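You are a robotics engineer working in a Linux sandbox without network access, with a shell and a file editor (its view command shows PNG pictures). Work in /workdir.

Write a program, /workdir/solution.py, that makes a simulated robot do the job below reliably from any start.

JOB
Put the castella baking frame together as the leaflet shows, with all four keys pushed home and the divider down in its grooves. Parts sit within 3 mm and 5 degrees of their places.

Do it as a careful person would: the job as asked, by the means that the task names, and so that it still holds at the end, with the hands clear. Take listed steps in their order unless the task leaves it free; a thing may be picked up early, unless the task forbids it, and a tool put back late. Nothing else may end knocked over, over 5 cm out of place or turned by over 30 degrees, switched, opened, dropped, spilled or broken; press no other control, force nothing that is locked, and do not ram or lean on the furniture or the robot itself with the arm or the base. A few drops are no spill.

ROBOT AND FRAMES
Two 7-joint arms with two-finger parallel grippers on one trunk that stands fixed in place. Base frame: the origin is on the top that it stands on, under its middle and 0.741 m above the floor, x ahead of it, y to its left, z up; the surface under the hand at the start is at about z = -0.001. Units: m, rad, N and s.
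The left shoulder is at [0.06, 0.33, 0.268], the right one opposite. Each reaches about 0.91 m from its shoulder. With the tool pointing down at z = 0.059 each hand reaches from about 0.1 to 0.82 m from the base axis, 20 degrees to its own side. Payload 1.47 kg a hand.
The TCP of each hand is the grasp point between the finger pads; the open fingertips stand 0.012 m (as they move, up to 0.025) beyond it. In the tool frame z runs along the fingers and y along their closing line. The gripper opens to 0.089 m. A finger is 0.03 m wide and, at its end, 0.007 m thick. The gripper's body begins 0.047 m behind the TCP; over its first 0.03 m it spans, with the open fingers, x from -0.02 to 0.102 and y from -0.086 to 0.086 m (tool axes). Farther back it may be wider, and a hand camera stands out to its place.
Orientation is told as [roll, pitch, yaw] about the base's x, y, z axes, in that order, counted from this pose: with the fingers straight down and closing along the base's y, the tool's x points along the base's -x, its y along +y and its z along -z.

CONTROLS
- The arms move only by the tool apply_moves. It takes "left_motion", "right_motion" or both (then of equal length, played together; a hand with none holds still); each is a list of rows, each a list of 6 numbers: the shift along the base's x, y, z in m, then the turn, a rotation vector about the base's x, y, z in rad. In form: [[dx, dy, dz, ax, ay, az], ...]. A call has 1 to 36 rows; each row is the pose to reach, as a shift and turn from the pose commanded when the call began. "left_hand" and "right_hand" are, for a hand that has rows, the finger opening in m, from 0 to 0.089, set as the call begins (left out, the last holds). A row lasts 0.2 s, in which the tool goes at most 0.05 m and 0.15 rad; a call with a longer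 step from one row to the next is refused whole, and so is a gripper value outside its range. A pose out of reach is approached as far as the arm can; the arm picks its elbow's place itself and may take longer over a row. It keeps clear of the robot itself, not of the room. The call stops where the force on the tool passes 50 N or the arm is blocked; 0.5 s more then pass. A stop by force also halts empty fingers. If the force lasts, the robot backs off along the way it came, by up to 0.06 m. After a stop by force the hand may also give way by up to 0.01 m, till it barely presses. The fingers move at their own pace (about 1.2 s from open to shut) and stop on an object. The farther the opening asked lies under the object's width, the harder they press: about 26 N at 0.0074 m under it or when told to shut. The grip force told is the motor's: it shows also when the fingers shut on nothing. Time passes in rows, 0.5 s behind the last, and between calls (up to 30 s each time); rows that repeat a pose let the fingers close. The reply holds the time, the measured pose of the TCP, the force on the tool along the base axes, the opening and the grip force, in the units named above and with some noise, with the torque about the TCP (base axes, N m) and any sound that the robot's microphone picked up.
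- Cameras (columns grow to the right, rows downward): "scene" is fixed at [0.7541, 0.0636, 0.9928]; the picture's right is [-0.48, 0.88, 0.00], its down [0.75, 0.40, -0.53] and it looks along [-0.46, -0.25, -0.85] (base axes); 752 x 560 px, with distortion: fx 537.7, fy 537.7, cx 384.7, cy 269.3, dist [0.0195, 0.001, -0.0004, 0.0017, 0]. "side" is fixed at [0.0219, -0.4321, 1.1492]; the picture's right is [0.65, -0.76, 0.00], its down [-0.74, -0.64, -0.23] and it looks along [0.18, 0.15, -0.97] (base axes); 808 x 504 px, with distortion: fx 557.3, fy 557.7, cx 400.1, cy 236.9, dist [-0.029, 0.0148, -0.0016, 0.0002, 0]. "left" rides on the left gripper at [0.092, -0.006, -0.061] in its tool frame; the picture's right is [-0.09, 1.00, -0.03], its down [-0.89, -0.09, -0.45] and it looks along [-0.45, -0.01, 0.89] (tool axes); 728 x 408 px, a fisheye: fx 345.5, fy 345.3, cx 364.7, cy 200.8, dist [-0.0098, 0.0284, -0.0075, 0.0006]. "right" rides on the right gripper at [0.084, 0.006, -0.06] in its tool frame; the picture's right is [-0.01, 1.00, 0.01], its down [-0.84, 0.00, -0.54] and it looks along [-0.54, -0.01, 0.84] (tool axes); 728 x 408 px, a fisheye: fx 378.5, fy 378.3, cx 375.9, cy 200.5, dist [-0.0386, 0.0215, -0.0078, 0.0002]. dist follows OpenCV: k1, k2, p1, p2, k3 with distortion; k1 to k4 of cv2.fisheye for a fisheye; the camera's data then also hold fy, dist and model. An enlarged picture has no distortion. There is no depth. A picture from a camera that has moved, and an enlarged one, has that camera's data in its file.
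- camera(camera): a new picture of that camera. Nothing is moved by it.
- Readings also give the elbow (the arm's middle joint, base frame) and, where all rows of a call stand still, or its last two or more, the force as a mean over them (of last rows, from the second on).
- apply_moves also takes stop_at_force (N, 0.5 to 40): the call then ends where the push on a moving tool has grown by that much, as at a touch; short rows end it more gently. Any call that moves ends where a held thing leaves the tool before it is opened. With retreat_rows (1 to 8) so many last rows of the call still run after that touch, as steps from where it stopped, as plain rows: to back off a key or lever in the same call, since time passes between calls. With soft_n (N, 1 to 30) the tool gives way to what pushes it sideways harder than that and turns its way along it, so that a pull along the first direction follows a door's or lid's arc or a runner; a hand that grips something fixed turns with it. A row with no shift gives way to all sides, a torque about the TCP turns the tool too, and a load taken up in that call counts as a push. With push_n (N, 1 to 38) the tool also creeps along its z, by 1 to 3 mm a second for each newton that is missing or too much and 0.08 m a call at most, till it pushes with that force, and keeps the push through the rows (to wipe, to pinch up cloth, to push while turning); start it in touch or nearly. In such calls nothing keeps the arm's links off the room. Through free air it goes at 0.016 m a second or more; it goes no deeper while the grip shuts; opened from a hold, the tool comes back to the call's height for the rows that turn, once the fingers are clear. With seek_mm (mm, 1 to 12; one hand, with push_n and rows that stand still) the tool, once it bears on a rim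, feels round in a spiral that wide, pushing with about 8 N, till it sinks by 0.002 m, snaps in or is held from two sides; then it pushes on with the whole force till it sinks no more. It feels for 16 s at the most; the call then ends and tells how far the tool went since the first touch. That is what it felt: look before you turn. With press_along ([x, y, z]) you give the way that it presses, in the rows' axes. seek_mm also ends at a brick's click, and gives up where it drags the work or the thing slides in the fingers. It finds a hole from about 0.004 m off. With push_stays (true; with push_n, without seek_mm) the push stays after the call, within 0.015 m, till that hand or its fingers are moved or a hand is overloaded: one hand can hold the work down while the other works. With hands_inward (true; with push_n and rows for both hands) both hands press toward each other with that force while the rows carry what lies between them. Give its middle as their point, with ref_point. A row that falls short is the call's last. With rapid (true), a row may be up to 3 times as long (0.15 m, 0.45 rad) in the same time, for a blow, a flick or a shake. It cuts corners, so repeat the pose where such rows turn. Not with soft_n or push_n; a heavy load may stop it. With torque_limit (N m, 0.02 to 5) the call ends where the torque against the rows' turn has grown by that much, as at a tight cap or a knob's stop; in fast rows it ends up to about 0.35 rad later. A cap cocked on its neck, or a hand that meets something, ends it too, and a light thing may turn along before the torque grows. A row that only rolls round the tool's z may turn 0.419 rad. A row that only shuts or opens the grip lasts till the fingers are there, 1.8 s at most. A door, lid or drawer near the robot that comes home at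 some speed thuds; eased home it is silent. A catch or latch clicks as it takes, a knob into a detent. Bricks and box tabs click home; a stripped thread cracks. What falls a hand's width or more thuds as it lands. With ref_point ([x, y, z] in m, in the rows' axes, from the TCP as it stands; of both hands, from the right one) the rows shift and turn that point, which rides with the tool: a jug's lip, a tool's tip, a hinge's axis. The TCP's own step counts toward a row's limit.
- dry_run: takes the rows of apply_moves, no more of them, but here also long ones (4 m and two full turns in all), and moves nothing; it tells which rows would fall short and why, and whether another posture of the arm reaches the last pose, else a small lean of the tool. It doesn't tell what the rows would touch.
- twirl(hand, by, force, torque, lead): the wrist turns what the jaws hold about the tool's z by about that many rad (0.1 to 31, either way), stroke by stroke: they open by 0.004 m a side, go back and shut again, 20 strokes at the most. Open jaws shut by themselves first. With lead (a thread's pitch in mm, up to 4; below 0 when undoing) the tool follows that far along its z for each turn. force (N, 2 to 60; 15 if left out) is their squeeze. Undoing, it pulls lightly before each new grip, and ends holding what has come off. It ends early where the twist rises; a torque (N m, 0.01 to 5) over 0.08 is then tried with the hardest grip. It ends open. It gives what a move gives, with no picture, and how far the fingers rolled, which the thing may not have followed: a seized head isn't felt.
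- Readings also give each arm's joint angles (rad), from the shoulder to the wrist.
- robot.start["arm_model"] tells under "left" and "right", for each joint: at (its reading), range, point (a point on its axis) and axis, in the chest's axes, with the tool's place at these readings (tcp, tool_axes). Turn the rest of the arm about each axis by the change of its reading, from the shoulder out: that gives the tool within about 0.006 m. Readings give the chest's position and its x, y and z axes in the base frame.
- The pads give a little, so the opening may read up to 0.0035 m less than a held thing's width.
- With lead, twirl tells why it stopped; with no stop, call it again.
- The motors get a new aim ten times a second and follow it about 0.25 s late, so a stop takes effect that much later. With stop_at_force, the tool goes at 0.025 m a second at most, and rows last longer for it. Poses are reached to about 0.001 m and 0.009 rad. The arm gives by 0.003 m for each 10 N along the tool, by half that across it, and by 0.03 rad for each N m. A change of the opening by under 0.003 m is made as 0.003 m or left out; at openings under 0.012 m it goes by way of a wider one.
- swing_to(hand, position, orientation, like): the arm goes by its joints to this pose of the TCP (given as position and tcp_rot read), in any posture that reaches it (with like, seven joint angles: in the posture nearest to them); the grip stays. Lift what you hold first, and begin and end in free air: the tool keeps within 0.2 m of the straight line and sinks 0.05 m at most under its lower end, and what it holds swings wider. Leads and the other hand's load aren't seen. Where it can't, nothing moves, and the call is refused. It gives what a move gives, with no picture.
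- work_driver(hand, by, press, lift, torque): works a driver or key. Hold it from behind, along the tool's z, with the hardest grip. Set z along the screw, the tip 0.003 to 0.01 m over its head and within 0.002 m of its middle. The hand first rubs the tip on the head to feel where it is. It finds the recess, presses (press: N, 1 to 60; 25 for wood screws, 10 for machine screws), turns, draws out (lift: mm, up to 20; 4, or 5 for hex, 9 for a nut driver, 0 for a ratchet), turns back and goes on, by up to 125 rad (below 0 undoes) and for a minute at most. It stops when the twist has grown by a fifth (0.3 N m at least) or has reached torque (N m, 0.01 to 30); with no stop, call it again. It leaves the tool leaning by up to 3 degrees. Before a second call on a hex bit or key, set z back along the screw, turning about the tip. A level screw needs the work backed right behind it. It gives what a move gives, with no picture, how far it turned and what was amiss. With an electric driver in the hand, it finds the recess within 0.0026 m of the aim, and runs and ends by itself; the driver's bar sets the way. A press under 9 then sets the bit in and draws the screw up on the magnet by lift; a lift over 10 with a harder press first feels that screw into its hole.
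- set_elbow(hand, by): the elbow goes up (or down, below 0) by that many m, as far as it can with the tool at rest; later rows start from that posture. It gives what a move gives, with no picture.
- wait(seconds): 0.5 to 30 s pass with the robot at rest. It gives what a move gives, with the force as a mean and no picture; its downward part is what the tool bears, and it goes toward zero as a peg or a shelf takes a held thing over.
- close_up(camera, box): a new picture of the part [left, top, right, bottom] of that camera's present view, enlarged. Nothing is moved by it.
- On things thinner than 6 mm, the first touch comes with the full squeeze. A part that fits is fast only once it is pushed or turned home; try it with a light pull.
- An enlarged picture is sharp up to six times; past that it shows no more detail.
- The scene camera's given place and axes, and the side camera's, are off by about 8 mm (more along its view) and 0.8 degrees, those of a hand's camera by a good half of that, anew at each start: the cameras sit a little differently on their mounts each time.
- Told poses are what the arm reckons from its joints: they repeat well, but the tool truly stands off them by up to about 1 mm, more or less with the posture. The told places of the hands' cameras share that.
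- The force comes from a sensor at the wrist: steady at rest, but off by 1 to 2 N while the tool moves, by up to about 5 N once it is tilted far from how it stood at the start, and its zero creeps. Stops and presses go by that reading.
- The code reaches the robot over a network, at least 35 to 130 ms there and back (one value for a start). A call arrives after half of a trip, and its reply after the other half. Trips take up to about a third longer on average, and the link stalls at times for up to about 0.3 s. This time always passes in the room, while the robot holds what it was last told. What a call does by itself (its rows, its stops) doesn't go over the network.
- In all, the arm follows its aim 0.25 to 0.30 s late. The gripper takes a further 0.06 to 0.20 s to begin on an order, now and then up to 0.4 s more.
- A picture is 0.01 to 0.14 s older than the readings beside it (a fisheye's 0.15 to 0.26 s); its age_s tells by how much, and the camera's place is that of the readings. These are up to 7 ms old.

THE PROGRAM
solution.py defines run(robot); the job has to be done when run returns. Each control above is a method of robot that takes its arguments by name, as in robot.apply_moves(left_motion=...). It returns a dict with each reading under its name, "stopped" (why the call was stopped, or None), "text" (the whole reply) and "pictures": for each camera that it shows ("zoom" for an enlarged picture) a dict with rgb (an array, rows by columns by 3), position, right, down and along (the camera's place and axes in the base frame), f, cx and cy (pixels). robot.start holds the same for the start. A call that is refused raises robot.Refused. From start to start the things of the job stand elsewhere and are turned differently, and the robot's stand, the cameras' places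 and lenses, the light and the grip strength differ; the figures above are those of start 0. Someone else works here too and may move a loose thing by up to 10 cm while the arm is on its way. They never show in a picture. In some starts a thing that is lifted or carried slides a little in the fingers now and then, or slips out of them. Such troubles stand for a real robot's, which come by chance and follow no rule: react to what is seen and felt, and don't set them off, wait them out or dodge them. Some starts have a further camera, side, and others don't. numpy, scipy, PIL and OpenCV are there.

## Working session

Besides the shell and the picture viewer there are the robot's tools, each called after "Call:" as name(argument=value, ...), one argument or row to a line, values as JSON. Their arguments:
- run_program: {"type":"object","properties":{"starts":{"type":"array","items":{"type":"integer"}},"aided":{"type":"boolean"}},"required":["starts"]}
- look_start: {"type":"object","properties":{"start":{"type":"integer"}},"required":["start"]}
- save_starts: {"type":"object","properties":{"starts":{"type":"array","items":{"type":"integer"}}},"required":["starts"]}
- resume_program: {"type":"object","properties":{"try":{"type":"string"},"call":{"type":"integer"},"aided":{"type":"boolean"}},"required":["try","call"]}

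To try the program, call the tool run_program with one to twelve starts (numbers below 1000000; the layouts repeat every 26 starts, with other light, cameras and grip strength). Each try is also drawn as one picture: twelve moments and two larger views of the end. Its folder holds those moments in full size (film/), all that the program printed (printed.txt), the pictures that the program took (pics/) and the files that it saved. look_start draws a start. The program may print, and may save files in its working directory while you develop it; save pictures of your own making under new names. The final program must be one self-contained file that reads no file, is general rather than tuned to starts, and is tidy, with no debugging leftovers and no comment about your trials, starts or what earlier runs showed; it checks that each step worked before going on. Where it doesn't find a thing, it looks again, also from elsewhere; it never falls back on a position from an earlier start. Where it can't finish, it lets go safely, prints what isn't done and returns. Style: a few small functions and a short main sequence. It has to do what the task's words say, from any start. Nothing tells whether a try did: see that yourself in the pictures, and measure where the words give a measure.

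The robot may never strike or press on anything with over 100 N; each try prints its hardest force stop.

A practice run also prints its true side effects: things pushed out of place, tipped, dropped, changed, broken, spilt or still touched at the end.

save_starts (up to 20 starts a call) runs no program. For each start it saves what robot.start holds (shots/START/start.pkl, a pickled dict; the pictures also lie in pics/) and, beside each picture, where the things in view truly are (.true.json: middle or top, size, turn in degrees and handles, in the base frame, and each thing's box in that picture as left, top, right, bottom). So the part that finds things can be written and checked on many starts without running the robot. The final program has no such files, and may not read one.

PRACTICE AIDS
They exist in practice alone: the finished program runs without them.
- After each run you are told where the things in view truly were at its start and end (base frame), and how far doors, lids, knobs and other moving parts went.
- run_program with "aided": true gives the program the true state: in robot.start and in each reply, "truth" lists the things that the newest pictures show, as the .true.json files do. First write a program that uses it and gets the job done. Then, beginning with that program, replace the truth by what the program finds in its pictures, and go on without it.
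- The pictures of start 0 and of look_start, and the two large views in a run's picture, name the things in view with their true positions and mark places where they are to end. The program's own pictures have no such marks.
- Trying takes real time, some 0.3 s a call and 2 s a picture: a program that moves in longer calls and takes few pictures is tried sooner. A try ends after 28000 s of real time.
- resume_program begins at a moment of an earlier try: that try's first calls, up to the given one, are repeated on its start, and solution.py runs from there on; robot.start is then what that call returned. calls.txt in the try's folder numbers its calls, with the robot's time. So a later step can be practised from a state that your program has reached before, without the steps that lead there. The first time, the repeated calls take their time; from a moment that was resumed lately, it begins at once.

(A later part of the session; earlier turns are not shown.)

```bash
cd /workdir && cat dev/p4_vision.py
```

```text
from p3_robot import *


# ---------------------------------------------------------------- fitting parts to pictures

CERTAIN = 0.6       # the support at which a part counts as seen
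STANDING = pose(turn=[NIL])
LYING = pose(turn=[X * np.pi / 2, -X * np.pi / 2])
SLIDING = np.diag([0.01, 0.01, 0, 0, 0, 0.1])
FREE = np.diag([0.01, 0.01, 0.005, 0.1, 0.1, 0.3])
IN_FINGERS = np.diag([0.005, 0.001, 0.005, 0.015, 0.1, 0.015])


def find_edges(cell, view, part, solid, reach):
    """Looks across the part's visible edges for those in the picture.

    Returns the indices and places of the edge points, the directions looked in, how far off the
    picture's edges lie, how clear they are, and the size of a pixel there.
    """
    points = apply(part.T, part.shape.points * cell.scale)
    tangents, inward = (v @ part.T[:3, :3].T for v in (part.shape.tangents, part.shape.inward))
    across = np.cross(tangents, unit(points - place(view.T)))
    index = np.flatnonzero(view.sees(points, solid) & (norm(across, axis=1) > 0.25))
    if len(index) < 4:
        return None
    points, across = points[index], (unit(across) * np.where(dot(across, inward) < 0, -1, 1)[:, None])[index]
    pixels, beside, ahead = view.project(np.array([points, points + across * MM, points + tangents[index] * MM]))[0]
    grain = MM / norm(beside - pixels, axis=1)
    span = np.clip(reach / grain, 1.8, 30)[:, None]
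    steps = np.arange(-int(span.max()) - 4, int(span.max()) + 5)
    grid = pixels[:, None] + steps[:, None] * unit(beside - pixels)[:, None]
    colour = sum(cv2.remap(view.rgb, (grid + k * unit(ahead - pixels)[:, None]).astype(np.float32), None,
                           cv2.INTER_LINEAR, borderMode=cv2.BORDER_REPLICATE) for k in (-1.5, 0, 1.5)) / 3
    slope = norm(colour[:, 2:] - colour[:, :-2], axis=2)
    before, here, after = slope[:, :-2], slope[:, 1:-1], slope[:, 2:]
    contrast = here / (norm(colour[:, 2:-2], axis=2) + 60)
    wood = sample(view.wood, grid)
    clear = contrast ** 2 / (contrast ** 2 + 0.05 ** 2) * wood[:, 4:] * (1 - 0.3 * wood[:, :-4])
    offset = steps[2:-2] + (after - before) / np.maximum(4 * here - 2 * before - 2 * after, 1e-6)
    clear *= (here > before) & (here >= after) & (abs(offset) < span)
    best = np.arange(len(index)), np.argmax(clear * np.exp(-(steps[2:-2] / span) ** 2), axis=1)
    return index, points, across, offset[best].clip(-40, 40) * grain, clear[best], grain


def freedom(cell, part):
    """How the part may be off its pose, as columns of shifts and turns."""
    for hand in cell.hands:
        if hand.load is part and not part.resting:
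            return np.kron(np.eye(2), hand.T[:3, :3]) @ IN_FINGERS
    return SLIDING if part.resting else FREE


def fit(cell, views, parts, reaches, anchor=None, calibrate=False):
    """Moves the parts and nudges the views till their edges agree, looking so many mm far in each round.

    The anchor is a view that stays put sideways. To calibrate, the cameras' errors, the board's
    level and the parts' scale are fitted too.
    """
    spreads = {part: freedom(cell, part) for part in parts}
    spreads[cell] = np.diag([0.02, 0.1, 0, 0, 0, 0]) * calibrate
    for view in views:
        spreads[view] = np.diag([0, 0, 1, 1, 1, 1] if view is anchor else [1, 1, 1, 2.5, 2.5, 2.5]) * 0.7 * MM
        spreads[view.camera] = np.diag([8, 8, 8, 14, 14, 14]) * MM * calibrate
    slots = {owner: np.arange(6) + 6 * k for k, owner in enumerate(spreads)}
    state = np.concatenate([np.linalg.pinv(spreads[o]) @ getattr(o, "error", np.zeros(6)) for o in spreads])
    for reach in np.array(reaches) * MM:
        normal, pull, solid = np.eye(len(state)), -state, cell.solid({*cell.parts, *parts})
        for view, part in itertools.product(views, parts):
            if found := find_edges(cell, view, part, solid, reach):
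                _, points, across, miss, clear, grain = found
                lens, lever = view.T, points - place(part.T)
                blind = -np.c_[across, np.cross(points - place(lens), across)]
                growth = dot(across, lever + Z * part.resting * (part.T[2, 3] - cell.level)) / cell.scale
                effects = {part: np.c_[across, np.cross(lever, across)], view: blind,
                           view.camera: blind @ np.kron(np.eye(2), lens[:3, :3]),
                           cell: np.c_[across[:, 2] * part.resting, growth, np.zeros((len(points), 4))]}
                effect = np.hstack([effects[owner] @ spreads[owner] for owner in effects])
                weight = clear / (1 + (miss / np.hypot(0.4 * grain, 0.3 * reach)) ** 2) / np.hypot(1.5 * grain, MM) ** 2
                slot = np.concatenate([slots[owner] for owner in effects])
                normal[np.ix_(slot, slot)] += effect.T * weight @ effect
                pull[slot] += effect.T * weight @ miss
        step = np.linalg.solve(normal, pull)
        state += step
        for owner, spread in spreads.items():
            owner.nudge(spread @ step[slots[owner]])
        for part in {*cell.parts, *parts}:
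            part.T = cell.settled(part.shape, part.T) if part.resting else part.T


def support(cell, views, part):
    """How well the pictures bear the part out, from 0 to 1, and on how many edge points that rests."""
    hits, counts, solid = np.zeros(3), np.zeros(3), cell.solid({*cell.parts, part})
    for view in views:
        if found := find_edges(cell, view, part, solid, MM):
            index, _, _, miss, clear, grain = found
            kind = abs(part.shape.tangents[index]).argmax(1)
            hits += np.bincount(kind, np.minimum(clear / 0.5, 1) * (abs(miss) < np.hypot(grain, 0.5 * MM)), 3)
            counts += np.bincount(kind, minlength=3)
    weights = np.sqrt(counts)
    return hits / np.maximum(counts, 1) @ weights / max(weights.sum(), 1), counts.sum()


# ---------------------------------------------------------------- searching for parts

def edge_field(view, blur):
    """The direction (as a doubled angle) and clearness of the wood's edges around each pixel."""
    bright = norm(view.rgb, axis=2) + 60
    gx, gy = (cv2.Sobel(view.rgb, cv2.CV_32F, *order) / 4 for order in ((1, 0), (0, 1)))
    field = np.dstack([dot(gx, gx) - dot(gy, gy), 2 * dot(gx, gy)])
    field *= (cv2.dilate(view.wood, np.ones((3, 3))) / (norm(field, axis=2) + (0.08 * bright) ** 2))[..., None]
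    return cv2.GaussianBlur(field, (0, 0), blur) * max(1, blur / 1.5)


def rating(cell, views, shape, at):
    """A function that rates poses of the shape near a place by the edges and wood that the pictures show."""
    fields = [edge_field(view, np.clip(2 * MM * view.focal[0] / norm(at - place(view.T)), 1.2, 7)) for view in views]
    kind = abs(shape.tangents).argmax(1)
    odds = np.bincount(kind)[kind] ** -0.5
    picked = np.random.default_rng(0).choice(len(kind), 64, replace=False, p=odds / odds.sum())
    local = np.concatenate([shape.points[picked], shape.points[picked] + MM * shape.tangents[picked], shape.inside[:24]])

    def rate(poses):
        points, total, looks = apply(poses, local * cell.scale).astype(np.float32), 0, 0.5
        for view, field in zip(views, fields):
            pixels, seen = view.project(points)
            x, y = np.moveaxis(unit(pixels[:, 64:128] - pixels[:, :64]), -1, 0)
            edges = dot(sample(field, pixels[:, :64]), np.stack([y * y - x * x, -2 * x * y], -1)).clip(0)
            bare = 1 - sample(view.maybe_wood, pixels[:, 128:])
            total += (edges * seen[:, :64]).mean(1) - 0.5 * (bare * seen[:, 128:]).mean(1)
            looks += seen.mean(1)
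        return total / looks

    return rate


def evolve(poses, rate, shape, spread, rounds=6):
    """The best distinct poses that come of varying the best of these again and again."""
    rng, scores = np.random.default_rng(0), rate(poses)
    for k in range(rounds + 1):
        order = np.argsort(-scores)[:600]
        marks = np.c_[place(poses[order]), (abs(poses[order, :3, :3]) * shape.half).reshape(-1, 9)]
        beaten = np.tril(norm(marks[:, None] - marks, axis=2) < 8 * MM, -1).any(1)
        kept = order[~beaten][:max(4, 24 - 4 * k)]
        if k == rounds:
            return poses[kept]
        steps = rng.normal(size=(300 // len(kept), len(kept), 6)) @ spread.T * 0.6 * 0.72 ** k
        young = moved(poses[kept], steps[..., :3], steps[..., 3:]).reshape(-1, 4, 4)
        poses, scores = np.concatenate([poses[kept], young]), np.r_[scores[kept], rate(young)]


class Hull:
    """The cubes over the board that look like wood in all pictures, or all but a few."""
    CUBE = 0.005

    def __init__(self, cell, views, slack):
        corner = np.r_[-cell.board_half - 0.14, cell.level - cell.board[2, 3] - 0.012]
        self.T, self.size = cell.board @ pose(corner), (np.r_[-2 * corner[:2], 0.16] / self.CUBE).astype(int)
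        cubes = np.argwhere(np.ones(self.size - 2)) + 1
        points, misses = apply(self.T, cubes * self.CUBE).astype(np.float32), np.zeros(len(cubes))
        for view in views:
            pixels, seen = view.project(points)
            misses += seen * (1 - sample(cv2.dilate(view.maybe_wood, np.ones((slack, slack))), pixels) ** 2)
            cubes, points, misses = (a[misses < 2.5] for a in (cubes, points, misses))
        hits = []
        for view in views:
            (pixels, seen), rays = view.project(points), points - place(view.T)
            behind = points + rays * ((cell.level - points[:, 2]) / np.minimum(rays[:, 2], -MM))[:, None]
            hits.append(seen * sample(view.wood * (1 - view.hidden), pixels) ** 2 * cell.on_board(behind, -0.11))
        kept = np.sum(hits, 0) > 1
        self.cubes, self.points, self.misses, self.hits = cubes[kept], points[kept], misses[kept], np.array(hits)[:, kept]
        self.cell, self.views, self.odds = cell, views, np.zeros(self.size)

    def focus_on(self, shape):
        """Rates each cube by the shape's wood seen through it that no known thing accounts for."""
        known = np.concatenate([grown(self.cell.bulk(self.cell.parts), 1.5 * MM), self.cell.furniture[:1]])
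        fresh, red, looks = 0, 0, 0.5
        for view, hit in zip(self.views, self.hits):
            (pixels, seen), rays = view.project(self.points), self.points - place(view.T)
            ahead = first_hit(place(view.T), unit(rays), known)
            seen = seen * (ahead > norm(rays, axis=1)) * (1 - sample(view.hidden, pixels))
            fresh += hit * np.where(np.isinf(ahead), 1, 0.1)
            red += seen * sample(view.redwood, pixels)
            looks += seen
        inside = np.any([(abs((self.points - box[3]) @ box[:3].T) < box[4]).all(1) for box in known], 0)
        odds = (red / looks) ** 2 * (1 - 0.5 ** self.hits.sum(0)) if shape is KEY else 1 - 0.5 ** fresh
        self.odds[tuple(self.cubes.T)] = odds * 0.45 ** self.misses * ~inside

    def fill(self, shape, poses):
        cubes = np.rint(apply(inv(self.T) @ poses, shape.inside * self.cell.scale) / self.CUBE).astype(int)
        return self.odds[tuple(np.moveaxis(cubes.clip(0, self.size - 1), -1, 0))].mean(-1)

    def guesses(self, shape, faces, resting, count=40000):
        """Poses of the shape, on one of these faces, that lie well inside the hull."""
        rng, odds = np.random.default_rng(0), self.odds[tuple(self.cubes.T)] ** 3 + 1e-9
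        if not len(odds):
            raise Setback(f"no {shape.name} is in sight")
        at = rng.choice(self.points, count, p=odds / odds.sum()) + rng.normal(0, 3 * MM, (count, 3))
        poses = pose(at, Z * rng.uniform(0, 2 * np.pi, (count, 1))) @ rng.choice(faces, count) @ pose(-shape.bulk[0, 3])
        poses = self.cell.settled(shape, poses) if resting else poses
        return poses[np.argsort(-self.fill(shape, poses))[:1500]]


def best_fit(cell, views, shape, poses, resting, reaches=(5, 4, 3, 2, 1), calibrate=False):
    """The part that fits the pictures best from one of the poses, and its support."""
    tuned = [cell, *views, *cell.cameras.values()]
    before, results = [vars(owner).copy() for owner in tuned], []
    for T in poses:
        part = Part(shape, T, resting)
        fit(cell, views, [part], reaches, calibrate=calibrate)
        results.append((part, support(cell, views, part)[0], [vars(owner).copy() for owner in tuned]))
        for owner, values in zip(tuned, before):
            vars(owner).update(values)
    part, score, after = max(results, key=lambda result: result[1])
    for owner, values in zip(tuned, after if calibrate else before):
        vars(owner).update(values)
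    return part, score


def find(cell, views, hull, shape, **fitting):
    """The likeliest part of this shape among the wood that no known part accounts for, and its support."""
    if shape is KEY:
        stances = (STANDING, False), (np.concatenate([LYING, pose(turn=[Y * np.pi / 2, -Y * np.pi / 2])]), False)
    else:
        stances = (STANDING, True), (LYING, True), (np.concatenate([STANDING, LYING]), False)
    hull.focus_on(shape)
    best = None, -1
    for faces, resting in (*stances, (pose(turn=Rotation.random(2000, 0).as_rotvec()), False)):
        guesses = hull.guesses(shape, faces, resting)
        rate = rating(cell, views, shape, place(guesses[0]))
        poses = evolve(guesses, lambda T: rate(T) + 0.4 * hull.fill(shape, T), shape, SLIDING if resting else FREE)
        part, _ = best_fit(cell, views, shape, poses[:3], resting, **fitting)
        best = max(best, best_fit(cell, views, shape, part.T @ shape.similar, resting, (2, 1, 1)), key=lambda r: r[1])
        if best[1] > CERTAIN + 0.05 or fitting:
            break
    return best


# ---------------------------------------------------------------- looking

KIT = [SIDE, SIDE, HOLDER, END, END, DIVIDER, KEY, KEY, KEY, KEY]


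def overview(cell, count):
    """Pictures of the whole board from both hands and from the fixed cameras."""
    views = []
    for hand in cell.hands:
        hand.other.park()
        spots = np.linspace(-0.36, 0.36, count)[:, None] * X + cell.rng.normal(0, 0.02, (count, 3)) + 0.04 * Z
        views += scan(hand, apply(cell.board, spots), 0.34, 0.28)
    cell.hands[-1].park()
    return views + [cell.picture(name) for name in cell.cameras if name not in ("left", "right")]


def inspect(cell, spot, count):
    """Close pictures of a spot from both hands."""
    views = []
    for hand in cell.hands:
        hand.other.park()
        views += scan(hand, [spot] * count, 0.2, cell.level + 0.16)
    return views


def calibrate(cell):
    """Finds the board, and learns the cameras' errors and the parts' size from one long side."""
    views = overview(cell, 5)
    cell.find_bench(views)
    cell.parts, cell.scale, cell.level = [], 1.0, cell.board[2, 3]
    for camera in cell.cameras.values():
        camera.error = np.zeros(6)
    side, score = find(cell, views, Hull(cell, views, 7), SIDE, reaches=(14, 12, 10, 8, 6, 5, 4, 3, 2, 2), calibrate=True)
    if score < CERTAIN:
        raise Setback("no long side is in sight")
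    cell.parts = [side]
    take_stock(cell, views)
    middle = np.mean([hand.shoulder for hand in cell.hands], 0) + 0.35 * X
    views += inspect(cell, min((place(part.T) for part in cell.parts), key=lambda at: norm(at - middle)), 4)
    fit(cell, views, cell.parts, (4, 3, 2, 2, 1, 1), calibrate=True)
    cell.calibrated = True


def take_stock(cell, views):
    """Searches the pictures for the parts that are not known, and looks closer where they leave doubt."""
    hull = Hull(cell, views, 3 if cell.calibrated else 5)
    for k, shape in enumerate(KIT):
        if len(cell.of(shape)) <= KIT[:k].count(shape):
            part, score = find(cell, views, hull, shape)
            if score < CERTAIN:
                views += inspect(cell, place(part.T), 2)
                hull = Hull(cell, views, 3)
                part, score = find(cell, views, hull, shape)
            note("found", shape.name, place(part.T), part.T[2, :3], score)
            if score < CERTAIN:
                raise Setback(f"a {shape.name} is nowhere to be seen")
            cell.parts.append(part)
            if not cell.calibrated and shape is not KEY:
                fit(cell, views, cell.parts, (6, 4, 3, 2), calibrate=True)
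                hull = Hull(cell, views, 3) if shape is HOLDER else hull


def refresh(cell, views, parts):
    """Fits the parts anew, and forgets those that are no longer there."""
    for part in parts:
        cell.parts.remove(part)
        found, score = best_fit(cell, views, part.shape, [part.T], part.resting)
        note("refresh", part.shape.name, change(part.T, found.T) / MM, score)
        if score > CERTAIN:
            part.T = found.T
            cell.parts.append(part)


def survey(cell):
    """Finds out where every part is."""
    if not cell.calibrated:
        return calibrate(cell)
    views = overview(cell, 4)
    refresh(cell, views, list(cell.parts))
    take_stock(cell, views)


def look(hand, parts):
    """Measures these parts, and the one in the hand, with the hand's camera; sees that nothing else has moved."""
    cell, load = hand.cell, hand.load
    view = cell.picture(hand.name)
    if load and not load.resting:
        guesses = moved(load.T, *np.split(cell.rng.normal(size=(300, 6)) @ freedom(cell, load).T, 2, 1))
        guesses = (guesses[:, None] @ load.shape.similar).reshape(-1, 4, 4)
        guesses = evolve(guesses, rating(cell, [view], load.shape, place(load.T)), load.shape, freedom(cell, load))
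        trials = []
        for k, load.T in enumerate([*(load.T @ load.shape.similar), *guesses[:2]]):
            fit(cell, [view], [load], (3, 2, 1, 1), view)
            trials.append((support(cell, [view], load)[0] + 0.04 * (k == 0), load.T))
        note("in hand", [t[0] for t in trials])
        load.T = max(trials, key=lambda trial: trial[0])[1]
    parts = [part for part in cell.parts if part is load or part in parts and support(cell, [view], part)[1] > 25]
    before = [part.T for part in parts]
    fit(cell, [view], parts, (5, 4, 3, 2, 1, 1), view)
    record(cell, view, parts, before)
    if load:
        hand.hold = inv(moved(hand.T, view.error[:3])) @ load.T
    for part in cell.parts:
        inside = apply(part.T, part.shape.inside * cell.scale)
        wood = sample(view.wood, view.project(inside[view.sees(inside, cell.furniture)])[0])
        if (support(cell, [view], part)[0] < 0.5) if part in parts else (1 - wood).sum() > 0.4 * len(inside):
            raise Setback(f"a {part.shape.name} is not where it was")
```

```bash
cd /workdir && cat dev/p5_handling.py dev/p6_assembly.py
```

```text
from p4_vision import *


# ---------------------------------------------------------------- gripping and carrying

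HOVER = 0.065
Grasp = collections.namedtuple("Grasp", "approach hold width opening cost")


def grasps(cell, shape, T):
    """All ways to grip a part that lies at T, as one Grasp of arrays, the best first.

    approach is the open tool's pose in the part's frame, hold the part's pose in the shut tool's
    frame. They differ where the tool leans out to reach a plank, which then tips to the fingers.
    """
    middle, half = shape.bulk[0, 3:] * cell.scale
    up, found = np.argmax(abs(T[2, :3])), []
    for across in (k for k in range(3) if k != up and half[k] < 0.04):
        y, z, width = np.eye(3)[across], -np.eye(3)[up] * np.sign(T[2, up]), 2 * half[across]
        extent = np.clip(half[3 - up - across] - 0.014, 0, 0.09)
        rolls = (0, 0.18, -0.18, 0.32, -0.32, 0.46, -0.46) if up == 2 else (0,)
        offset, pitch, share, roll, spare, flip = choices(
            np.linspace(-extent, extent, 1 + 2 * int(np.ceil(extent / 0.023))),
            (0, 0.3, -0.3, 0.55, -0.55, 0.8, -0.8), (0.95, 0.72, 0.5)[:3 if up == 2 else 1], rolls,
            (0.018, 0.011, 0.006), (0, np.pi))
        depth = np.minimum(share * half[2], 2 * half[up] - 2 * MM - 0.015 * np.sin(abs(pitch)))
        grip = (framed(middle - z * half[up], np.cross(y, z), y, z) @ pose(offset * X + depth * Z, pitch * Y)
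                @ pose(-fingertip(width) * Z, flip * Z))
        opening = np.minimum(width + spare + 0.09 * abs(roll), WIDEST)
        cost = abs(offset) * 14 + abs(pitch) * 1.5 + abs(roll) * 8 + (1 - share) * 2.5 + 0.008 / spare + 60 * width
        found.append((pose(-0.004 * abs(roll) * z, roll * np.cross(y, z)) @ grip, inv(grip),
                      np.full(len(grip), width), opening[:, 0], cost[:, 0]))
    if not found:
        raise Setback(f"the {shape.name} offers no grip")
    every = Grasp(*map(np.concatenate, zip(*found)))
    every.cost[:] += cell.rng.exponential(cell.unrest, len(every.cost))
    return pick(every, np.argsort(every.cost))


def pick(every, index):
    return Grasp(*(column[index] for column in every))


def within_reach(hand, tools):
    steep = tools[..., 2, 2] < -0.6
    steep[steep] = hand.reaches(tools[steep]) & hand.reaches(moved(tools[steep], HOVER * Z))
    return steep


def room_from_above(hand, tools, openings, obstacles):
    """The least clearance on the way straight down to each tool pose."""
    room = np.zeros(len(tools))
    for opening in np.unique(openings):
        ways = moved(tools[openings == opening, None], Z * np.c_[[0, 0.3, 0.6, 1]] * HOVER)
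        room[openings == opening] = hand.room(ways, opening, obstacles).min(1)
    return room


def plan_carry(cell, part, goals, start=None):
    """A hand, a grasp and the index of a goal such that the part can be taken up and put there."""
    start = part.T if start is None else start
    every = grasps(cell, part.shape, start)
    takes, puts = start @ every.approach, goals[:, None] @ inv(every.hold)
    others, plans = cell.bulk(p for p in cell.parts if p is not part), []
    for hand in cell.hands:
        obstacles = np.concatenate([others, hand.other.parked])
        usable = np.flatnonzero(within_reach(hand, takes))
        pairs = np.argwhere(within_reach(hand, puts[:, usable]).T)
        for first in range(0, len(pairs), 120):
            k, goal = usable[pairs[first:first + 120, 0]], pairs[first:first + 120, 1]
            room = room_from_above(hand, takes[k], every.opening[k],
                                   np.concatenate([obstacles, placed(start, part.shape.bulk, cell.scale)]))
            room = np.minimum(room, room_from_above(hand, puts[goal, k], every.opening[k], obstacles))
            cost = every.cost[k] + 0.003 / room.clip(1e-6, 0.01) + (1 + puts[goal, k, 2, 2])
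            best = np.argmin(cost)
            if room[best] > 0.8 * MM:
                plans.append((cost[best], hand, pick(every, k[best]), goal[best]))
                break
    if not plans:
        raise Setback(f"neither hand can take the {part.shape.name} to its place")
    return min(plans, key=lambda plan: plan[0])[1:]


def take(hand, part, grasp):
    """Looks at the part from just above, goes down around it and grips it."""
    hand.travel(moved(part.T @ grasp.approach, HOVER * Z))
    hand.set_opening(max(grasp.opening, 0.05) if hand.present_room(hand.aim) > 0.02 else grasp.opening)
    planned = part.T
    look(hand, [part])
    if not near(planned, part.T, 0.008, 0.2):
        raise Setback(f"the {part.shape.name} has been moved")
    tool = part.T @ grasp.approach
    hand.glide(moved(tool, HOVER * Z - 0.02 * Z), pause=2, opening=grasp.opening)
    if hand.glide(tool, stop_at_force=8):
        raise Setback(f"the fingers met something beside the {part.shape.name}")
    hand.set_opening(0)
    note("grip", part.shape.name, hand.opening, grasp.width, hand.reading("ft_force"))
    if not -0.0055 < hand.opening - grasp.width < 0.002:
        raise Setback(f"the fingers did not close on the {part.shape.name}")
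    hand.load, hand.hold, part.T = part, grasp.hold, hand.T @ grasp.hold


def release(hand, opening):
    """Opens the fingers and draws them straight up."""
    hand.load = None
    hand.set_opening(opening)
    hand.glide(moved(hand.aim, 0.05 * Z), 0.015)


def lift(cell, part, goals):
    """Takes the part up in a grip that suits one of the goals; returns the hand, the grasp and that goal."""
    hand, grasp, goal = plan_carry(cell, part, goals)
    note("lift", part.shape.name, hand.name, grasp.cost, grasp.opening, place(grasp.approach), axis(grasp.approach, 2))
    hand.other.park()
    take(hand, part, grasp)
    part.resting = False
    return hand, grasp, goals[goal]


def set_down(hand, goal, opening):
    """Stands the hand's load on the board."""
    part = hand.load
    hand.travel(moved(goal, 0.03 * Z) @ inv(hand.hold))
    look(hand, [])
    hand.glide(moved(goal, 0.012 * Z) @ inv(hand.hold), 0.01)
    hand.glide(goal @ inv(hand.hold), 0.002, stop_at_force=4)
    if not near(part.T, goal, 0.008, 0.1):
        raise Setback(f"something is under the {part.shape.name}")
    part.T, part.resting = goal, part.shape is not KEY
    release(hand, opening)


def carry(cell, part, goals):
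    """Moves the part to one of these poses on the board."""
    hand, grasp, goal = lift(cell, part, (goals[:, None] @ part.shape.alike).reshape(-1, 4, 4))
    set_down(hand, goal, grasp.opening)


def press(cell, part, force):
    """Presses the part down with the tips of the shut fingers."""
    top = apply(part.T, (part.shape.bulk[0, 3:].T @ [[1], [0]]).T * cell.scale)[0] + Z * part.shape.bulk[0, 4, 2] * cell.scale
    heading, lean, spin = choices(np.arange(0, 6.2, np.pi / 4), (0, 0.2, 0.4), np.arange(0, 6.2, np.pi / 4))
    tools = pose(top, heading * Z) @ pose(turn=lean * Y) @ DOWN @ pose(-fingertip(0) * Z, spin * Z)
    raised, plans = moved(tools, 0.012 * Z), []
    for hand in cell.hands:
        room = hand.room(raised, 0, np.concatenate([cell.bulk(cell.parts), hand.other.parked]))
        cost = 10 * lean[:, 0] + norm(change(hand.aim, tools), axis=1)
        plans += [(cost[k], hand, k) for k in np.flatnonzero(within_reach(hand, tools) & (room > 0.004))]
    if not plans:
        raise Setback(f"neither hand can press on the {part.shape.name}")
    _, hand, k = min(plans, key=lambda plan: plan[0])
    hand.travel(moved(tools[k], 0.03 * Z))
    hand.glide(moved(tools[k], 0.005 * Z), 0.005, opening=0)
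    for _ in range(3):
        hand.glide(hand.aim, pause=8, push_n=force * (_ + 1) / 3)
        note("press", (place(hand.T) - place(tools[k])) / MM, hand.reading("ft_force"), cell.reply["text"][-300:] if "sound" in cell.reply["text"] else "")
        hand.aim = hand.T
    hand.glide(moved(tools[k], 0.04 * Z))
    return hand
from p5_handling import *


# ---------------------------------------------------------------- the frame

class Seat:
    """Where a part belongs in the frame (mm and quarter turns), and from how far off it is slid there."""

    def __init__(self, shape, x, y, z, quarters, run=0):
        self.shape, self.at, self.turn, self.run = shape, np.array([x, y, z]) * MM, Z * quarters * np.pi / 2, run * MM

    def pose(self, cell, frame=None, out=0.0):
        frame = cell.base.T @ pose(0.064 * cell.scale * Y) if frame is None else frame
        return frame @ pose((self.at + out * self.run * Y) * cell.scale, self.turn)

    def facing(self, cell, part, out=0.0):
        """The seat's pose, turned the way round that the part is."""
        poses = self.pose(cell, out=out) @ self.shape.alike
        return poses[np.argmin(norm(change(poses, part.T), axis=1))]

    def holds(self, cell, sideways=0.0025, out=0.0025, up=0.002, turn=0.06):
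        """The part that is this near the seat, if there is one."""
        for part in cell.of(self.shape):
            way = change(self.facing(cell, part), part.T)
            x, y, z = way[:3] @ cell.base.T[:3, :3]
            if abs(x) < sideways and -sideways < y < out and abs(z) < up and norm(way[3:]) < turn:
                return part
        return None

    def zone(self, cell, frame=None):
        """The room that the part and the fingers beside it pass through."""
        half = abs(pose(turn=self.turn)[:3, :3]) @ self.shape.half
        low, high = (self.at - half) / MM - 16, (self.at + half + self.run * Y) / MM + 16
        return placed(MIDDLE.pose(cell, frame) @ pose(turn=-MIDDLE.turn), boxes(*np.c_[low, high]), cell.scale)


FIRST_SIDE, SECOND_SIDE = Seat(SIDE, 0, -64, 0, 0), Seat(SIDE, 0, 64, 0, 2, run=64)
ENDS = [Seat(END, x, 0, 0, 1, run=66) for x in (-100, 100)]
KEYS = [Seat(KEY, x, 84 * s, 17.4, s) for x, s in ((-100, -1), (100, 1), (100, -1), (-100, 1))]
MIDDLE = Seat(DIVIDER, 0, 0, 0, 1)
WALLS = [FIRST_SIDE, *ENDS, SECOND_SIDE]


def plan_joint(cell, seat, frame, start, obstacles):
    """Grasps for one hand to steady the first side while the other slides a part from `start` to its seat."""
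    base, goal = FIRST_SIDE.pose(cell, frame), seat.pose(cell, frame)
    stroke = axis(base, 1) * dot(axis(base, 1), place(goal) - place(start))

    def usable(hand, shape, T, shifts):
        every = grasps(cell, shape, T)
        square = near(every.approach @ every.hold, np.eye(4), MM, 0.01) & (every.opening > every.width + 0.01)
        every = pick(every, square)
        tools = moved((T @ every.approach)[:, None], shifts)
        kept = within_reach(hand, tools[:, :2]).all(1)
        for k in (0, 1):
            kept[kept] = room_from_above(hand, tools[kept, k], every.opening[kept], obstacles) > 0.003
        return pick(every, kept), hand.body(tools[kept], hand.joints(tools[kept]), 0.04)

    plans = []
    for worker in cell.hands:
        pushes, pushing = usable(worker, seat.shape, start, np.array([NIL, stroke, HOVER * Z, stroke + HOVER * Z]))
        stays, staying = usable(worker.other, SIDE, base, np.array([NIL, NIL]))
        lever = abs(place(stays.approach)[:, 0] - seat.at[0])
        for k in np.argsort(stays.cost + 14 * lever)[:150 if len(pushing) else 0]:
            room = gap(pushing[:150], staying[k, 0]).min(1)
            if room.max() > 0.018:
                j = np.argmax(room > 0.018)
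                plans.append((pushes.cost[j] * 1.5 + stays.cost[k] + 14 * lever[k], worker, pick(pushes, j), pick(stays, k)))
                if pushes.cost[j] < pushes.cost[0] + 0.1:
                    break
    if not plans:
        raise Setback(f"the hands have no room to slide the {seat.shape.name} home")
    return min(plans, key=lambda plan: plan[0])


def plan_site(cell):
    """The long side to begin with and the frame's pose: in reach of both hands, with the fewest parts to move."""
    x, y, quarter = choices(np.arange(-0.3, 0.3, 0.02), np.arange(-0.07, 0.071, 0.014), np.arange(4))
    sides, ends = cell.of(SIDE), cell.of(END)
    frames = cell.settled(SIDE, cell.board @ pose(x * X + y * Y, quarter * np.pi / 2 * Z))
    frames = np.concatenate([frames, [upright(side) @ pose(0.064 * cell.scale * Y) for side in sides]])
    feet = np.array([(x, y, 0) for x in (-115, 115) for y in (-80, 140)]) * MM * cell.scale
    zones = np.stack([seat.zone(cell, frames) for seat in WALLS], 1)
    fixed = np.concatenate([grown(cell.bulk(cell.of(HOLDER)), 0.02), TRUNK, *(hand.column for hand in cell.hands)])
    free = (cell.on_board(apply(frames, feet), 0.008).all(1) & (gap(zones, fixed) > 0).all(1)
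            & (gap(zones, cell.furniture) > -0.008).all(1) & (frames[:, 2, 2] > 0.99))
    frames, zones = frames[free], zones[free]
    crossing = {part: gap(zones, cell.bulk([part])) < 0 for part in cell.parts}
    spans = np.array([norm((place(frames) - hand.shoulder)[:, :2], axis=1) for hand in cell.hands])
    sites = []
    for (first, second), pair, order in itertools.product(*map(itertools.permutations, (sides, ends, (1, 2)))):
        turns = {part: k for k, part in enumerate((first, *pair, second))}
        moves = sum(crossing[part][:, [0, *order, 3][:turns.get(part, 4)]].any(1) for part in cell.parts)
        cost = moves + ~near(FIRST_SIDE.pose(cell, frames), upright(first), MM, 0.01) + 60 * ((spans - 0.47) ** 2).sum(0)
        sites += [(cost[k], k, first) for k in np.argsort(cost)[:60]]
    plans, tried = [], []
    for cost, k, first in sorted(sites, key=lambda site: site[0]):
        if len(plans) < 4 and not any(near(frames[k], frames[j], 0.045, 0.3) for j in tried):
            tried.append(k)
            if strain := attempt(rehearse, cell, frames[k]):
                plans.append((cost + 0.25 * strain, first, frames[k]))
            note("site", cost, strain, place(frames[k]), axis(frames[k], 1))
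    if not plans:
        raise Setback("there is no place to build the frame")
    return min(plans, key=lambda plan: plan[0])[1:]


def rehearse(cell, frame):
    """How awkward it would be to build the frame at this pose."""
    for seat in KEYS:
        tools = moved(seat.pose(cell, frame) @ KEY.similar @ DOWN, 0.05 * Z)
        if not any(within_reach(hand, tools).all() for hand in cell.hands):
            raise Setback("a key hole is out of reach")
    fixed = cell.bulk(cell.of(HOLDER) + cell.of(KEY))
    return sum(plan_joint(cell, seat, frame, seat.pose(cell, frame, 1), fixed)[0] for seat in WALLS[1:])


def upright(part):
    """The part's pose, taken the way round that has its z axis upward."""
    poses = part.T @ part.shape.alike
    return poses[np.argmax(poses[:, 2, 2])]


def make_room(cell, seat, frame, part):
    """Moves whatever else stands in the seat's zone to a free place on the board."""
    site = np.concatenate([wall.zone(cell, frame) for wall in (*WALLS, MIDDLE)])
    for other in loose(cell):
        if other is not part and gap(cell.bulk([other]), seat.zone(cell, frame)) < -0.003:
            x, y, turn = choices(np.arange(-0.42, 0.42, 0.015), np.arange(-0.15, 0.151, 0.015), np.arange(0, 6.2, np.pi / 12))
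            spots = cell.settled(other.shape, cell.board @ pose(x * X + y * Y, turn * Z) @ stance(other))
            solids = placed(spots, other.shape.bulk, cell.scale)
            feet = apply(spots, np.array([[0.7], [-0.7]]) * other.shape.bulk[0, 4] * cell.scale)
            room = np.minimum(gap(solids, site) + 0.012, gap(solids, np.concatenate(
                [cell.bulk(p for p in cell.parts if p is not other), cell.furniture, TRUNK])))
            spans = np.array([norm((place(spots) - hand.shoulder)[:, :2], axis=1) for hand in cell.hands])
            cost = norm(change(spots, other.T) * [1, 1, 1, 0, 0, 0.05], axis=1) - 10 * room + 3 * (spans.min(0) - 0.6).clip(0)
            free = np.flatnonzero((room > 0.012) & cell.on_board(feet, 0.012).all(1))
            if not len(free):
                raise Setback(f"there is no free place for the {other.shape.name}")
            carry(cell, other, spots[free[np.argsort(cost[free])][:60:5]])


def stance(part):
    """How the part is left on the board: planks on edge, keys on their side."""
    return LYING[0] if part.shape is KEY else STANDING[0]


def on_track(cell, seat):
    """The part that stands ready for its seat or is partly in it."""
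    return cell.base and seat.holds(cell, sideways=0.014, out=seat.run * cell.scale + 0.02, turn=0.2)


def loose(cell):
    """The parts that are neither in the frame nor in the holder."""
    built = [on_track(cell, seat) for seat in WALLS]
    return [part for part in cell.parts if part not in built and part.shape is not HOLDER
            and not (part.shape is KEY and part.T[2, 2] > 0.9)]


def lay_first_side(cell):
    """Step 1: one long side stands where there is room to build."""
    if cell.base in cell.parts:
        return
    cell.base = None
    side, frame = plan_site(cell)
    if not near(FIRST_SIDE.pose(cell, frame), upright(side), MM, 0.01):
        make_room(cell, FIRST_SIDE, frame, side)
        carry(cell, side, FIRST_SIDE.pose(cell, frame)[None])
    side.T, cell.base = upright(side), side


def join(cell, seats):
    """Steps 2 and 3: each part is stood in front of its seat and slid home."""
    while open_seats := [seat for seat in seats if not seat.holds(cell)]:
        def bother(choice):
            seat, part = choice
            return (sum(gap(cell.bulk([other]), seat.zone(cell)) < -0.003 for other in loose(cell) if other is not part)
                    + 3 * min(gap(cell.bulk([part]), wall.zone(cell)) for wall in open_seats))

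        ready = [(seat, on_track(cell, seat)) for seat in open_seats if on_track(cell, seat)]
        spare = [part for part in loose(cell) if part.shape is seats[0].shape]
        seat, part = ready[0] if ready else min(itertools.product(open_seats, spare), key=bother)
        make_room(cell, seat, None, part)
        if not ready:
            carry(cell, part, seat.pose(cell, out=1)[None])
        slide_home(cell, seat, part)


def slide_home(cell, seat, part):
    """One hand steadies the first side while the other slides the part along the board into its seat."""
    others = cell.bulk(p for p in cell.parts if p is not part)
    cost, hand, push, stay = plan_joint(cell, seat, None, part.T, others)
    note("joint", hand.name, cost, place(push.approach), axis(push.approach, 2), place(stay.approach), axis(stay.approach, 2))
    built = [p for p in (on_track(cell, wall) for wall in WALLS) if p]
    take(hand.other, cell.base, stay)
    take(hand, part, push)
    look(hand, built)
    goal, (along, outward) = seat.facing(cell, part), cell.base.T[:3, :2].T
    start = moved(goal, outward * dot(outward, place(part.T) - place(goal)))
    if seat is SECOND_SIDE:
        tips = [place(end.T) + axis(end.T, 0) * np.sign(dot(axis(end.T, 0), outward)) * 0.1 for end in cell.of(END)]
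        start = moved(start, along * dot(along, np.mean(tips, 0) - place(start)))
        note("tips", norm(tips[0] - tips[1]) / cell.scale, dot(along, place(start) - place(goal)))
    grip = inv(part.T) @ hand.aim
    hand.glide(start @ grip, 0.004)
    stopped = hand.glide(moved(goal, -0.0015 * outward) @ grip, 0.003, stop_at_force=9)
    note("slid", stopped, change(goal, part.T) / MM, hand.reading("ft_force"), hand.other.reading("ft_force"))
    hand.other.load = None
    hand.other.set_opening(stay.opening)
    release(hand, push.opening)
    release(hand.other, stay.opening)
    look(hand, built)
    if not seat.holds(cell):
        raise Setback(f"the {part.shape.name} did not go home")


def key_hole(cell, seat):
    """Where the key belongs, going by the tenon and the side that it sits between."""
    T = seat.pose(cell)
    end, side = (min(cell.of(shape), key=lambda part: norm(place(part.T) - place(T))) for shape in (END, SIDE))
    off_end, off_side = (dot(place(T) - place(part.T), axis(part.T, 1)) for part in (end, side))
    return moved(T, -off_end * axis(end.T, 1) - (off_side + 0.02 * cell.scale) * axis(side.T, 1))


def grooves(cell):
    """Where the divider belongs, going by the two grooves."""
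    a, b = (place(side.T) for side in cell.of(SIDE))
    return framed((a + b) / 2, unit(b - a), np.cross(Z, unit(b - a)), Z)


def lower_into(hand, where, heights, leeway):
    """Lowers the load into the opening at where(), looking again at each of the heights above it."""
    cell, part = hand.cell, hand.load

    def tool(height, aside):
        return where() @ pose(aside * X) @ moved(np.eye(4), where()[2, :3] * height * cell.scale) @ inv(hand.hold)

    for height in heights:
        if hand.glide(tool(height, leeway), 0.005, stop_at_force=5):
            raise Setback(f"the {part.shape.name} met something above its place")
        look(hand, cell.of(SIDE) + cell.of(END))
        note("aim", change(hand.T, tool(height, leeway)) / MM)
    hand.glide(tool(heights[-1], leeway))
    for height, step in ((heights[-1] - 0.014, 0.0015), (0.001, 0.003)):
        stopped = hand.glide(tool(height, leeway * (height > 0.01)), step, stop_at_force=6)
        note("lowered", stopped, change(where(), part.T) / MM, hand.reading("ft_force"))
        if stopped:
            break


def insert_keys(cell):
    """Step 4: the keys go down through the tenons, flat side to the frame, and are pressed home."""
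    while open_seats := [seat for seat in KEYS if not seat.holds(cell, 0.008, 0.008, 0.035, 0.35)]:
        key = [key for key in cell.of(KEY) if all(key is not seat.holds(cell, 0.008, 0.008, 0.035, 0.35) for seat in KEYS)][0]
        hand, grasp, goal = lift(cell, key, np.array([key_hole(cell, seat) for seat in open_seats]))
        hand.glide(moved(hand.aim, 0.06 * Z), 0.012)
        look(hand, [])
        tools = np.array([key_hole(cell, seat) for seat in open_seats]) @ inv(hand.hold)
        seat = open_seats[np.argmax(within_reach(hand, tools))]
        hand.travel(moved(key_hole(cell, seat), 0.09 * Z) @ inv(hand.hold))
        look(hand, cell.of(SIDE) + cell.of(END))
        hand.glide(key_hole(cell, seat) @ pose(0.07 * Z + 0.006 * X) @ inv(hand.hold))
        lower_into(hand, lambda: key_hole(cell, seat), (0.047,), 0.002)
        release(hand, grasp.opening)
        look(hand, cell.of(SIDE) + cell.of(END) + [key])
        look(press(cell, key, 36), cell.of(SIDE) + cell.of(END) + [key])
        note("key", change(key_hole(cell, seat), key.T) / MM)


def insert_divider(cell):
    """Step 5: the divider goes down its grooves."""
    divider = cell.of(DIVIDER)[0]
    if not MIDDLE.holds(cell):
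        hand, grasp, goal = lift(cell, divider, grooves(cell) @ DIVIDER.alike)
        flip = inv(grooves(cell)) @ goal
        hand.travel(moved(goal, 0.1 * Z) @ inv(hand.hold))
        look(hand, cell.of(SIDE) + cell.of(END))
        lower_into(hand, lambda: grooves(cell) @ flip, (0.077,), 0)
        release(hand, grasp.opening)
        look(hand, cell.of(SIDE) + cell.of(END) + [divider])
        look(press(cell, divider, 15), cell.of(SIDE) + cell.of(END) + [divider])
        note("divider", change(MIDDLE.facing(cell, divider), divider.T) / MM)


def run(robot):
    cell = Cell(robot)
    cell.find_bench([cell.view(name, picture) for name, picture in robot.start["pictures"].items()])
    survey(cell)
    lay_first_side(cell)
    join(cell, ENDS)
    join(cell, [SECOND_SIDE])
    insert_keys(cell)
    insert_divider(cell)
    for hand in cell.hands:
        hand.park()
```

```bash
cd /workdir && cat tmp/off.py tmp/lay.py tmp/t3.py dev/x4.py tmp/draw.py tmp/tile.py; cat shots/0/pics/*scene*.true.json | head -c 2500
```

```text
import sys,pickle,glob,time; sys.path[:0]=['dev','tmp']
from p4_vision import *
np.set_printoptions(precision=2,suppress=True,linewidth=170)
class R: pass
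NAMES={'long frame side':SIDE,'short frame end':END,'loaf divider':DIVIDER,'frame key':KEY,'key holder':HOLDER}
LOGS={int(f.split('start')[1].split('/')[0]):f for f in sorted(glob.glob('runs/01[0-3]*/log.pkl'))}
def true_parts(tr):
    return [Part(NAMES[t['name']],pose(t['centre'],Z*np.radians(t['yaw']+(0 if 'long' in t['name'] else 90)))) for t in tr if t['name'] in NAMES]
def load(s):
    r=R(); r.start,log,tr=pickle.load(open(LOGS[s],'rb')); cell=Cell(r)
    V=[cell.view(n,p) for n,p in r.start['pictures'].items()]; cell.find_bench(V); W=[]; cur=V
    for n,p,rep in log:
        cell.reply=rep; cur.append(cell.view(n,p))
        if n=='side': cur=W; cell.find_bench(V)
    return cell,V,W,true_parts(tr),tr
def err(p,TP):
    c=[t for t in TP if t.shape is p.shape]
    if not c: return np.zeros(4)
    t=min(c,key=lambda t:norm(place(t.T)-place(p.T)))
    d=min((inv(t.T@a)@p.T for a in p.shape.alike),key=lambda d:-np.trace(d))
    return np.r_[place(d)/MM,np.degrees(np.arctan2(d[1,0],d[0,0]))]
def show(cell,v,k=2,parts=None,crop=True):
    im=cv2.resize(v.lens['rgb'][...,::-1].copy(),None,fx=k,fy=k,interpolation=cv2.INTER_CUBIC); S=cell.solid(cell.parts); Q=[]
    for p in parts or cell.parts:
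        P=apply(p.T,p.shape.points*cell.scale); q=(v.project(P[v.sees(P,S)])[0]+.5)*k-.5; Q+=list(q)
        for x in q: cv2.circle(im,tuple((x*16).round().astype(int)),16,(255,255,0),-1,cv2.LINE_AA,4)
    if crop and len(Q):
        a=(np.min(Q,0)-30*k/2).clip(0).astype(int); b=(np.max(Q,0)+30*k/2).astype(int); im=im[a[1]:b[1],a[0]:b[0]]
    return im
def sheet(ims,n=3,W=600,H=420,out='tmp/a.jpg'):
    c=np.zeros((H*((len(ims)+n-1)//n),W*n,3),np.uint8)
    for i,im in enumerate(ims):
        f=min(W/im.shape[1],H/im.shape[0]); im=cv2.resize(im,(int(im.shape[1]*f),int(im.shape[0]*f)),interpolation=cv2.INTER_AREA)
        c[i//n*H:i//n*H+im.shape[0],i%n*W:i%n*W+im.shape[1]]=im
    cv2.imwrite(out,c)
def loadcal(s):
    cell,V,W,TP,tr=load(s); V=[v for v in V[:4] if v.camera.name in('left','right')]+V[4:]
    P,cell.level,cell.scale,ce,ve=pickle.load(open(f'tmp/cal{s}.pkl','rb'))
    cell.parts=[Part([x for x in NAMES.values() if x.name==n][0],T,r) for n,T,r in P]
    for n,e in ce.items(): cell.cameras[n].error=e
    for v,e in zip(V+W,ve): v.error=e
    return cell,V,W,TP
import pickle,cv2,numpy as np,json
def truth(s):
    d=pickle.load(open(f'shots/{s}/start.pkl','rb'))
    T={}
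    for c in d['pictures']:
        for t in json.load(open(f'shots/{s}/pics/000_{c}.true.json'))['things']:
            if 'size' in t: T[(t['name'],tuple(t['centre']))]=t
    return list(T.values())
if __name__=='__main__':
  ims=[]
  for s in range(28):
    c=np.full((330,400,3),255,np.uint8)
    if s<26:
        P=lambda x,y:(int(200-y*260),int(310-x*260))
        for t in sorted(truth(s),key=lambda t:-t['size'][0]*t['size'][1]):
            a=np.radians(t['yaw']);R=np.array([[np.cos(a),-np.sin(a)],[np.sin(a),np.cos(a)]])
            q=[np.array(t['centre'][:2])+R@(np.array(t['size'][:2])*k/2) for k in np.array([[1,1],[1,-1],[-1,-1],[-1,1]])]
            col={'green prep board':(180,230,180),'leaflet':(200,200,200),'long frame side':(0,0,200),'short frame end':(200,0,0),'loaf divider':(0,150,200),'frame key':(0,0,0),'key holder':(150,200,240)}.get(t['name'],(255,0,255))
            cv2.fillPoly(c,[np.array([P(*p) for p in q])],col)
            if col==(255,0,255): print(s,t)
        for y in(.33,-.33):
            cv2.circle(c,P(.06,y),15,(0,0,0),1); cv2.circle(c,P(.06,y),int(.72*260),(150,150,150),1)
        cv2.circle(c,P(0,0),3,(0,0,0),1)
        cv2.putText(c,str(s),(10,30),0,1,(0,0,0),2)
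        cv2.rectangle(c,(0,0),(399,329),(0,0,0),1)
        T=truth(s)
        g=lambda n:[t for t in T if t['name']==n]
        print(s,len(T),g('long frame side')[0]['size'],g('short frame end')[0]['size'],g('loaf divider')[0]['size'],g('frame key')[0]['size'],g('green prep board')[0]['size'],g('green prep board')[0]['foot_top_z'],[t['tilt'] for t in T if t['tilt']])
    ims.append(c)
  cv2.imwrite('tmp/lay.png',np.vstack([np.hstack(ims[i:i+4]) for i in range(0,16,4)]))
  cv2.imwrite('tmp/lay2.png',np.vstack([np.hstack(ims[i:i+4]) for i in range(16,28,4)]))
from off import *
for s in map(int,sys.argv[1:]):
    cell,V,W,TP,tr=load(s); t0=time.time(); V=[v for v in V[:4] if v.camera.name in('left','right')]+V[4:]
    hull=Hull(cell,V,7); S={}
    for k,shape in enumerate((SIDE,SIDE,HOLDER,END,END,DIVIDER,KEY,KEY,KEY,KEY)):
        p,sc=find(cell,V,hull,shape,resting=shape is not KEY,**(dict(reaches=(14,12,10,8,6,5,4,3,2,2),calibrate=True) if k==0 else {})); cell.parts.append(p); S[p]=np.array(sc)
        if 0<k<4: fit(cell,V,cell.parts,(6,4,3,2),calibrate=True)
        if k in(0,2): hull=Hull(cell,V,5-k)
    fit(cell,V+W,cell.parts,(4,3,2,2,1,1),calibrate=True)
    b=[t for t in tr if 'board' in t['name']][0]
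    print(s,'t',round(time.time()-t0),'level',round(cell.level,4),b['foot_top_z'],'scale',round(cell.scale,4),[max(t['size'])/.266 for t in tr if 'long' in t['name']][0])
    print('  ',np.array([support(cell,V,p)[0] for p in cell.parts]),'flips',[int(abs(err(p,TP)[3])>90) for p in cell.parts])
    for p in cell.parts:
        e=err(p,TP)
        if abs(e[:3]).max()>1.8 or abs((e[3]+90)%180-90)>3 or any(q is not p and norm(place(q.T)-place(p.T))<.01 for q in cell.parts): print('   BAD',p.shape.name,e,S[p])
    for v in V+W: v.__dict__.pop('maybe_wood',None)
    pickle.dump(([(p.shape.name,p.T,p.resting) for p in cell.parts],cell.level,cell.scale,{n:c.error for n,c in cell.cameras.items()},[v.error for v in V+W]),open(f'tmp/cal{s}.pkl','wb'))
import pickle,time
def run(robot):
    cell=Cell(robot); log=[]; truth={}; t0=time.time()
    cam=robot.camera
    def picture(n):
        r=cam(camera=n); p=r['pictures'][n]
        for t in r.get('truth',[]):
            if 'size' in t: truth[(t['name'],tuple(t['centre']))]=t
        log.append((n,p,{k:v for k,v in cell.reply.items() if k not in('pictures','truth')}))
        for h in cell.hands:
            if h.name==n: out.append('%s%.2f'%(n[0],abs(h.joints(h.T)-h.angles).max()))
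        return cell.view(n,p)
    cell.picture=picture; out=[]
    V=[cell.view(n,p) for n,p in robot.start['pictures'].items()]
    cell.find_bench(V)
    try:
        cell.hands[1].park()
        for h in cell.hands:
            T=apply(cell.board,np.linspace(-.36,.36,5)[:,None]*X+Z*.04)
            V+=scan(h,T,.34,.28); h.park()
        for n in('scene','side'):
            if n in cell.cameras: V.append(cell.picture(n))
        cell.find_bench(V)
        c=min((t['centre'] for t in truth.values() if t['name'] in('long frame side','short frame end')),key=lambda c:np.hypot(c[0]-.42,c[1]))
        for h in cell.hands:
            scan(h,[np.array(c)]*4,.2,.14); h.park()
    finally:
        print(*out,time.time()-t0,time.process_time())
        pickle.dump((robot.start,log,list(truth.values())),open('log.pkl','wb'))
import sys,pickle; sys.path[:0]=['dev','tmp']
from p3_robot import *
class R: pass
C=np.array(list(itertools.product((-1,1),repeat=3)))
def draw_boxes(im,v,B,col,k=1):
    for b in B:
        P=b[3]+(C*b[4])@b[:3]
        for i,j in itertools.combinations(range(8),2):
            if abs(C[i]-C[j]).sum()==2:
                q,ok=v.project(np.linspace(P[i],P[j],12))
                if ok.sum()>1: cv2.polylines(im,[((q[ok]+.5)*k-.5).round().astype(np.int32)],False,col,1,cv2.LINE_AA)
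if __name__=='__main__':
  for n,(s,c) in enumerate(((7,'side'),(11,'side'),(6,'side'),(0,'side'))):
    r=R(); r.start=pickle.load(open(f'shots/{s}/start.pkl','rb')); cell=Cell(r); v=cell.view(c,r.start['pictures'][c]); im=v.lens['rgb'][...,::-1].copy()
    for h in cell.hands:
        for b,col in zip(h.standing()[-3:],((0,0,255),(0,160,0),(255,0,0))): draw_boxes(im,v,[b],col)
    cv2.imwrite(f'tmp/w{n}.png',im)
import sys,cv2,numpy as np
out=sys.argv[1]; n=int(sys.argv[2]); W=int(sys.argv[3])
ims=[]
for f in sys.argv[4:]:
    im=cv2.imread(f); im=cv2.resize(im,(W,int(W*im.shape[0]/im.shape[1])),interpolation=cv2.INTER_AREA if W<im.shape[1] else cv2.INTER_CUBIC)
    cv2.putText(im,'/'.join(f.split('/')[-3:])[-40:],(5,15),0,.5,(0,255,255),1); ims.append(im)
rows=[]
for i in range(0,len(ims),n):
    r=ims[i:i+n]; H=max(a.shape[0] for a in r)
    c=np.zeros((H,W*n,3),np.uint8)
    for j,a in enumerate(r): c[:a.shape[0],j*W:(j+1)*W]=a
    rows.append(c)
cv2.imwrite(out,np.vstack(rows))
{"time_s": 0.0, "things": [{"name": "long frame side", "centre": [0.353, -0.108, 0.045], "size": [0.259, 0.018, 0.069], "yaw": -5.0, "tilt": 0, "foot_top_z": [0.01, 0.079], "box": [371, 268, 451, 390]}, {"name": "short frame end", "centre": [0.318, -0.405, 0.045], "size": [0.018, 0.202, 0.069], "yaw": 75.0, "tilt": 0, "foot_top_z": [0.01, 0.079], "box": [252, 217, 331, 287]}, {"name": "long frame side", "centre": [0.423, 0.081, 0.045], "size": [0.259, 0.018, 0.069], "yaw": -61.0, "tilt": 0, "foot_top_z": [0.01, 0.079], "box": [416, 393, 570, 416]}, {"name": "loaf divider", "centre": [0.298, -0.482, 0.045], "size": [0.01, 0.118, 0.069], "yaw": 95.0, "tilt": 0, "foot_top_z": [0.01, 0.079], "box": [248, 199, 286, 260]}, {"name": "frame key", "centre": [0.233, -0.57, 0.059], "size": [0.014, 0.022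, 0.083], "yaw": -91.0, "tilt": 0, "foot_top_z": [0.017, 0.1], "box": [242, 173, 257, 194]}, {"name": "frame key", "centre": [0.291, -0.571, 0.059], "size": [0.014, 0.022, 0.083], "yaw": -91.0, "tilt": 0, "foot_top_z": [0.017, 0.1], "box": [225, 191, 240, 212]}, {"name": "short frame end", "centre": [0.361, -0.283, 0.045], "size": [0.018, 0.202, 0.069], "yaw": 112.0, "tilt": 0, "foot_top_z": [0.01, 0.079], "box": [318, 246, 345, 342]}, {"name": "frame key", "centre": [0.35, -0.572, 0.059], "size": [0.014, 0.022, 0.083], "yaw": -91.0, "tilt": 0, "foot_top_z": [0.017, 0.1], "box": [207, 211, 223, 232]}, {"name": "frame key", "centre": [0.409, -0.573, 0.059], "size": [0.014, 0.022, 0.083], "yaw": -91.0, "tilt": 0, "foot_top_z": [0.017, 0.1], "box": [188, 232, 205, 253]}, {"name": "key holder", "centre": [0.317, -0.571, 0.034], "size": [0.059, 0.24, 0.047], "yaw": -91.0, "tilt": 0, "foot_top_z": [0.01, 0.057], "box": [187, 178, 275, 275]}, {"name": "green prep board", "centre": [0.338, -0.206, 0.005], "size": [0.9, 0.327, 0.011], "yaw": -96.0, "tilt": 0, "foot_top_z": [-0.001, 0.01], "box": [160, 162, 615, 518]}]}
```

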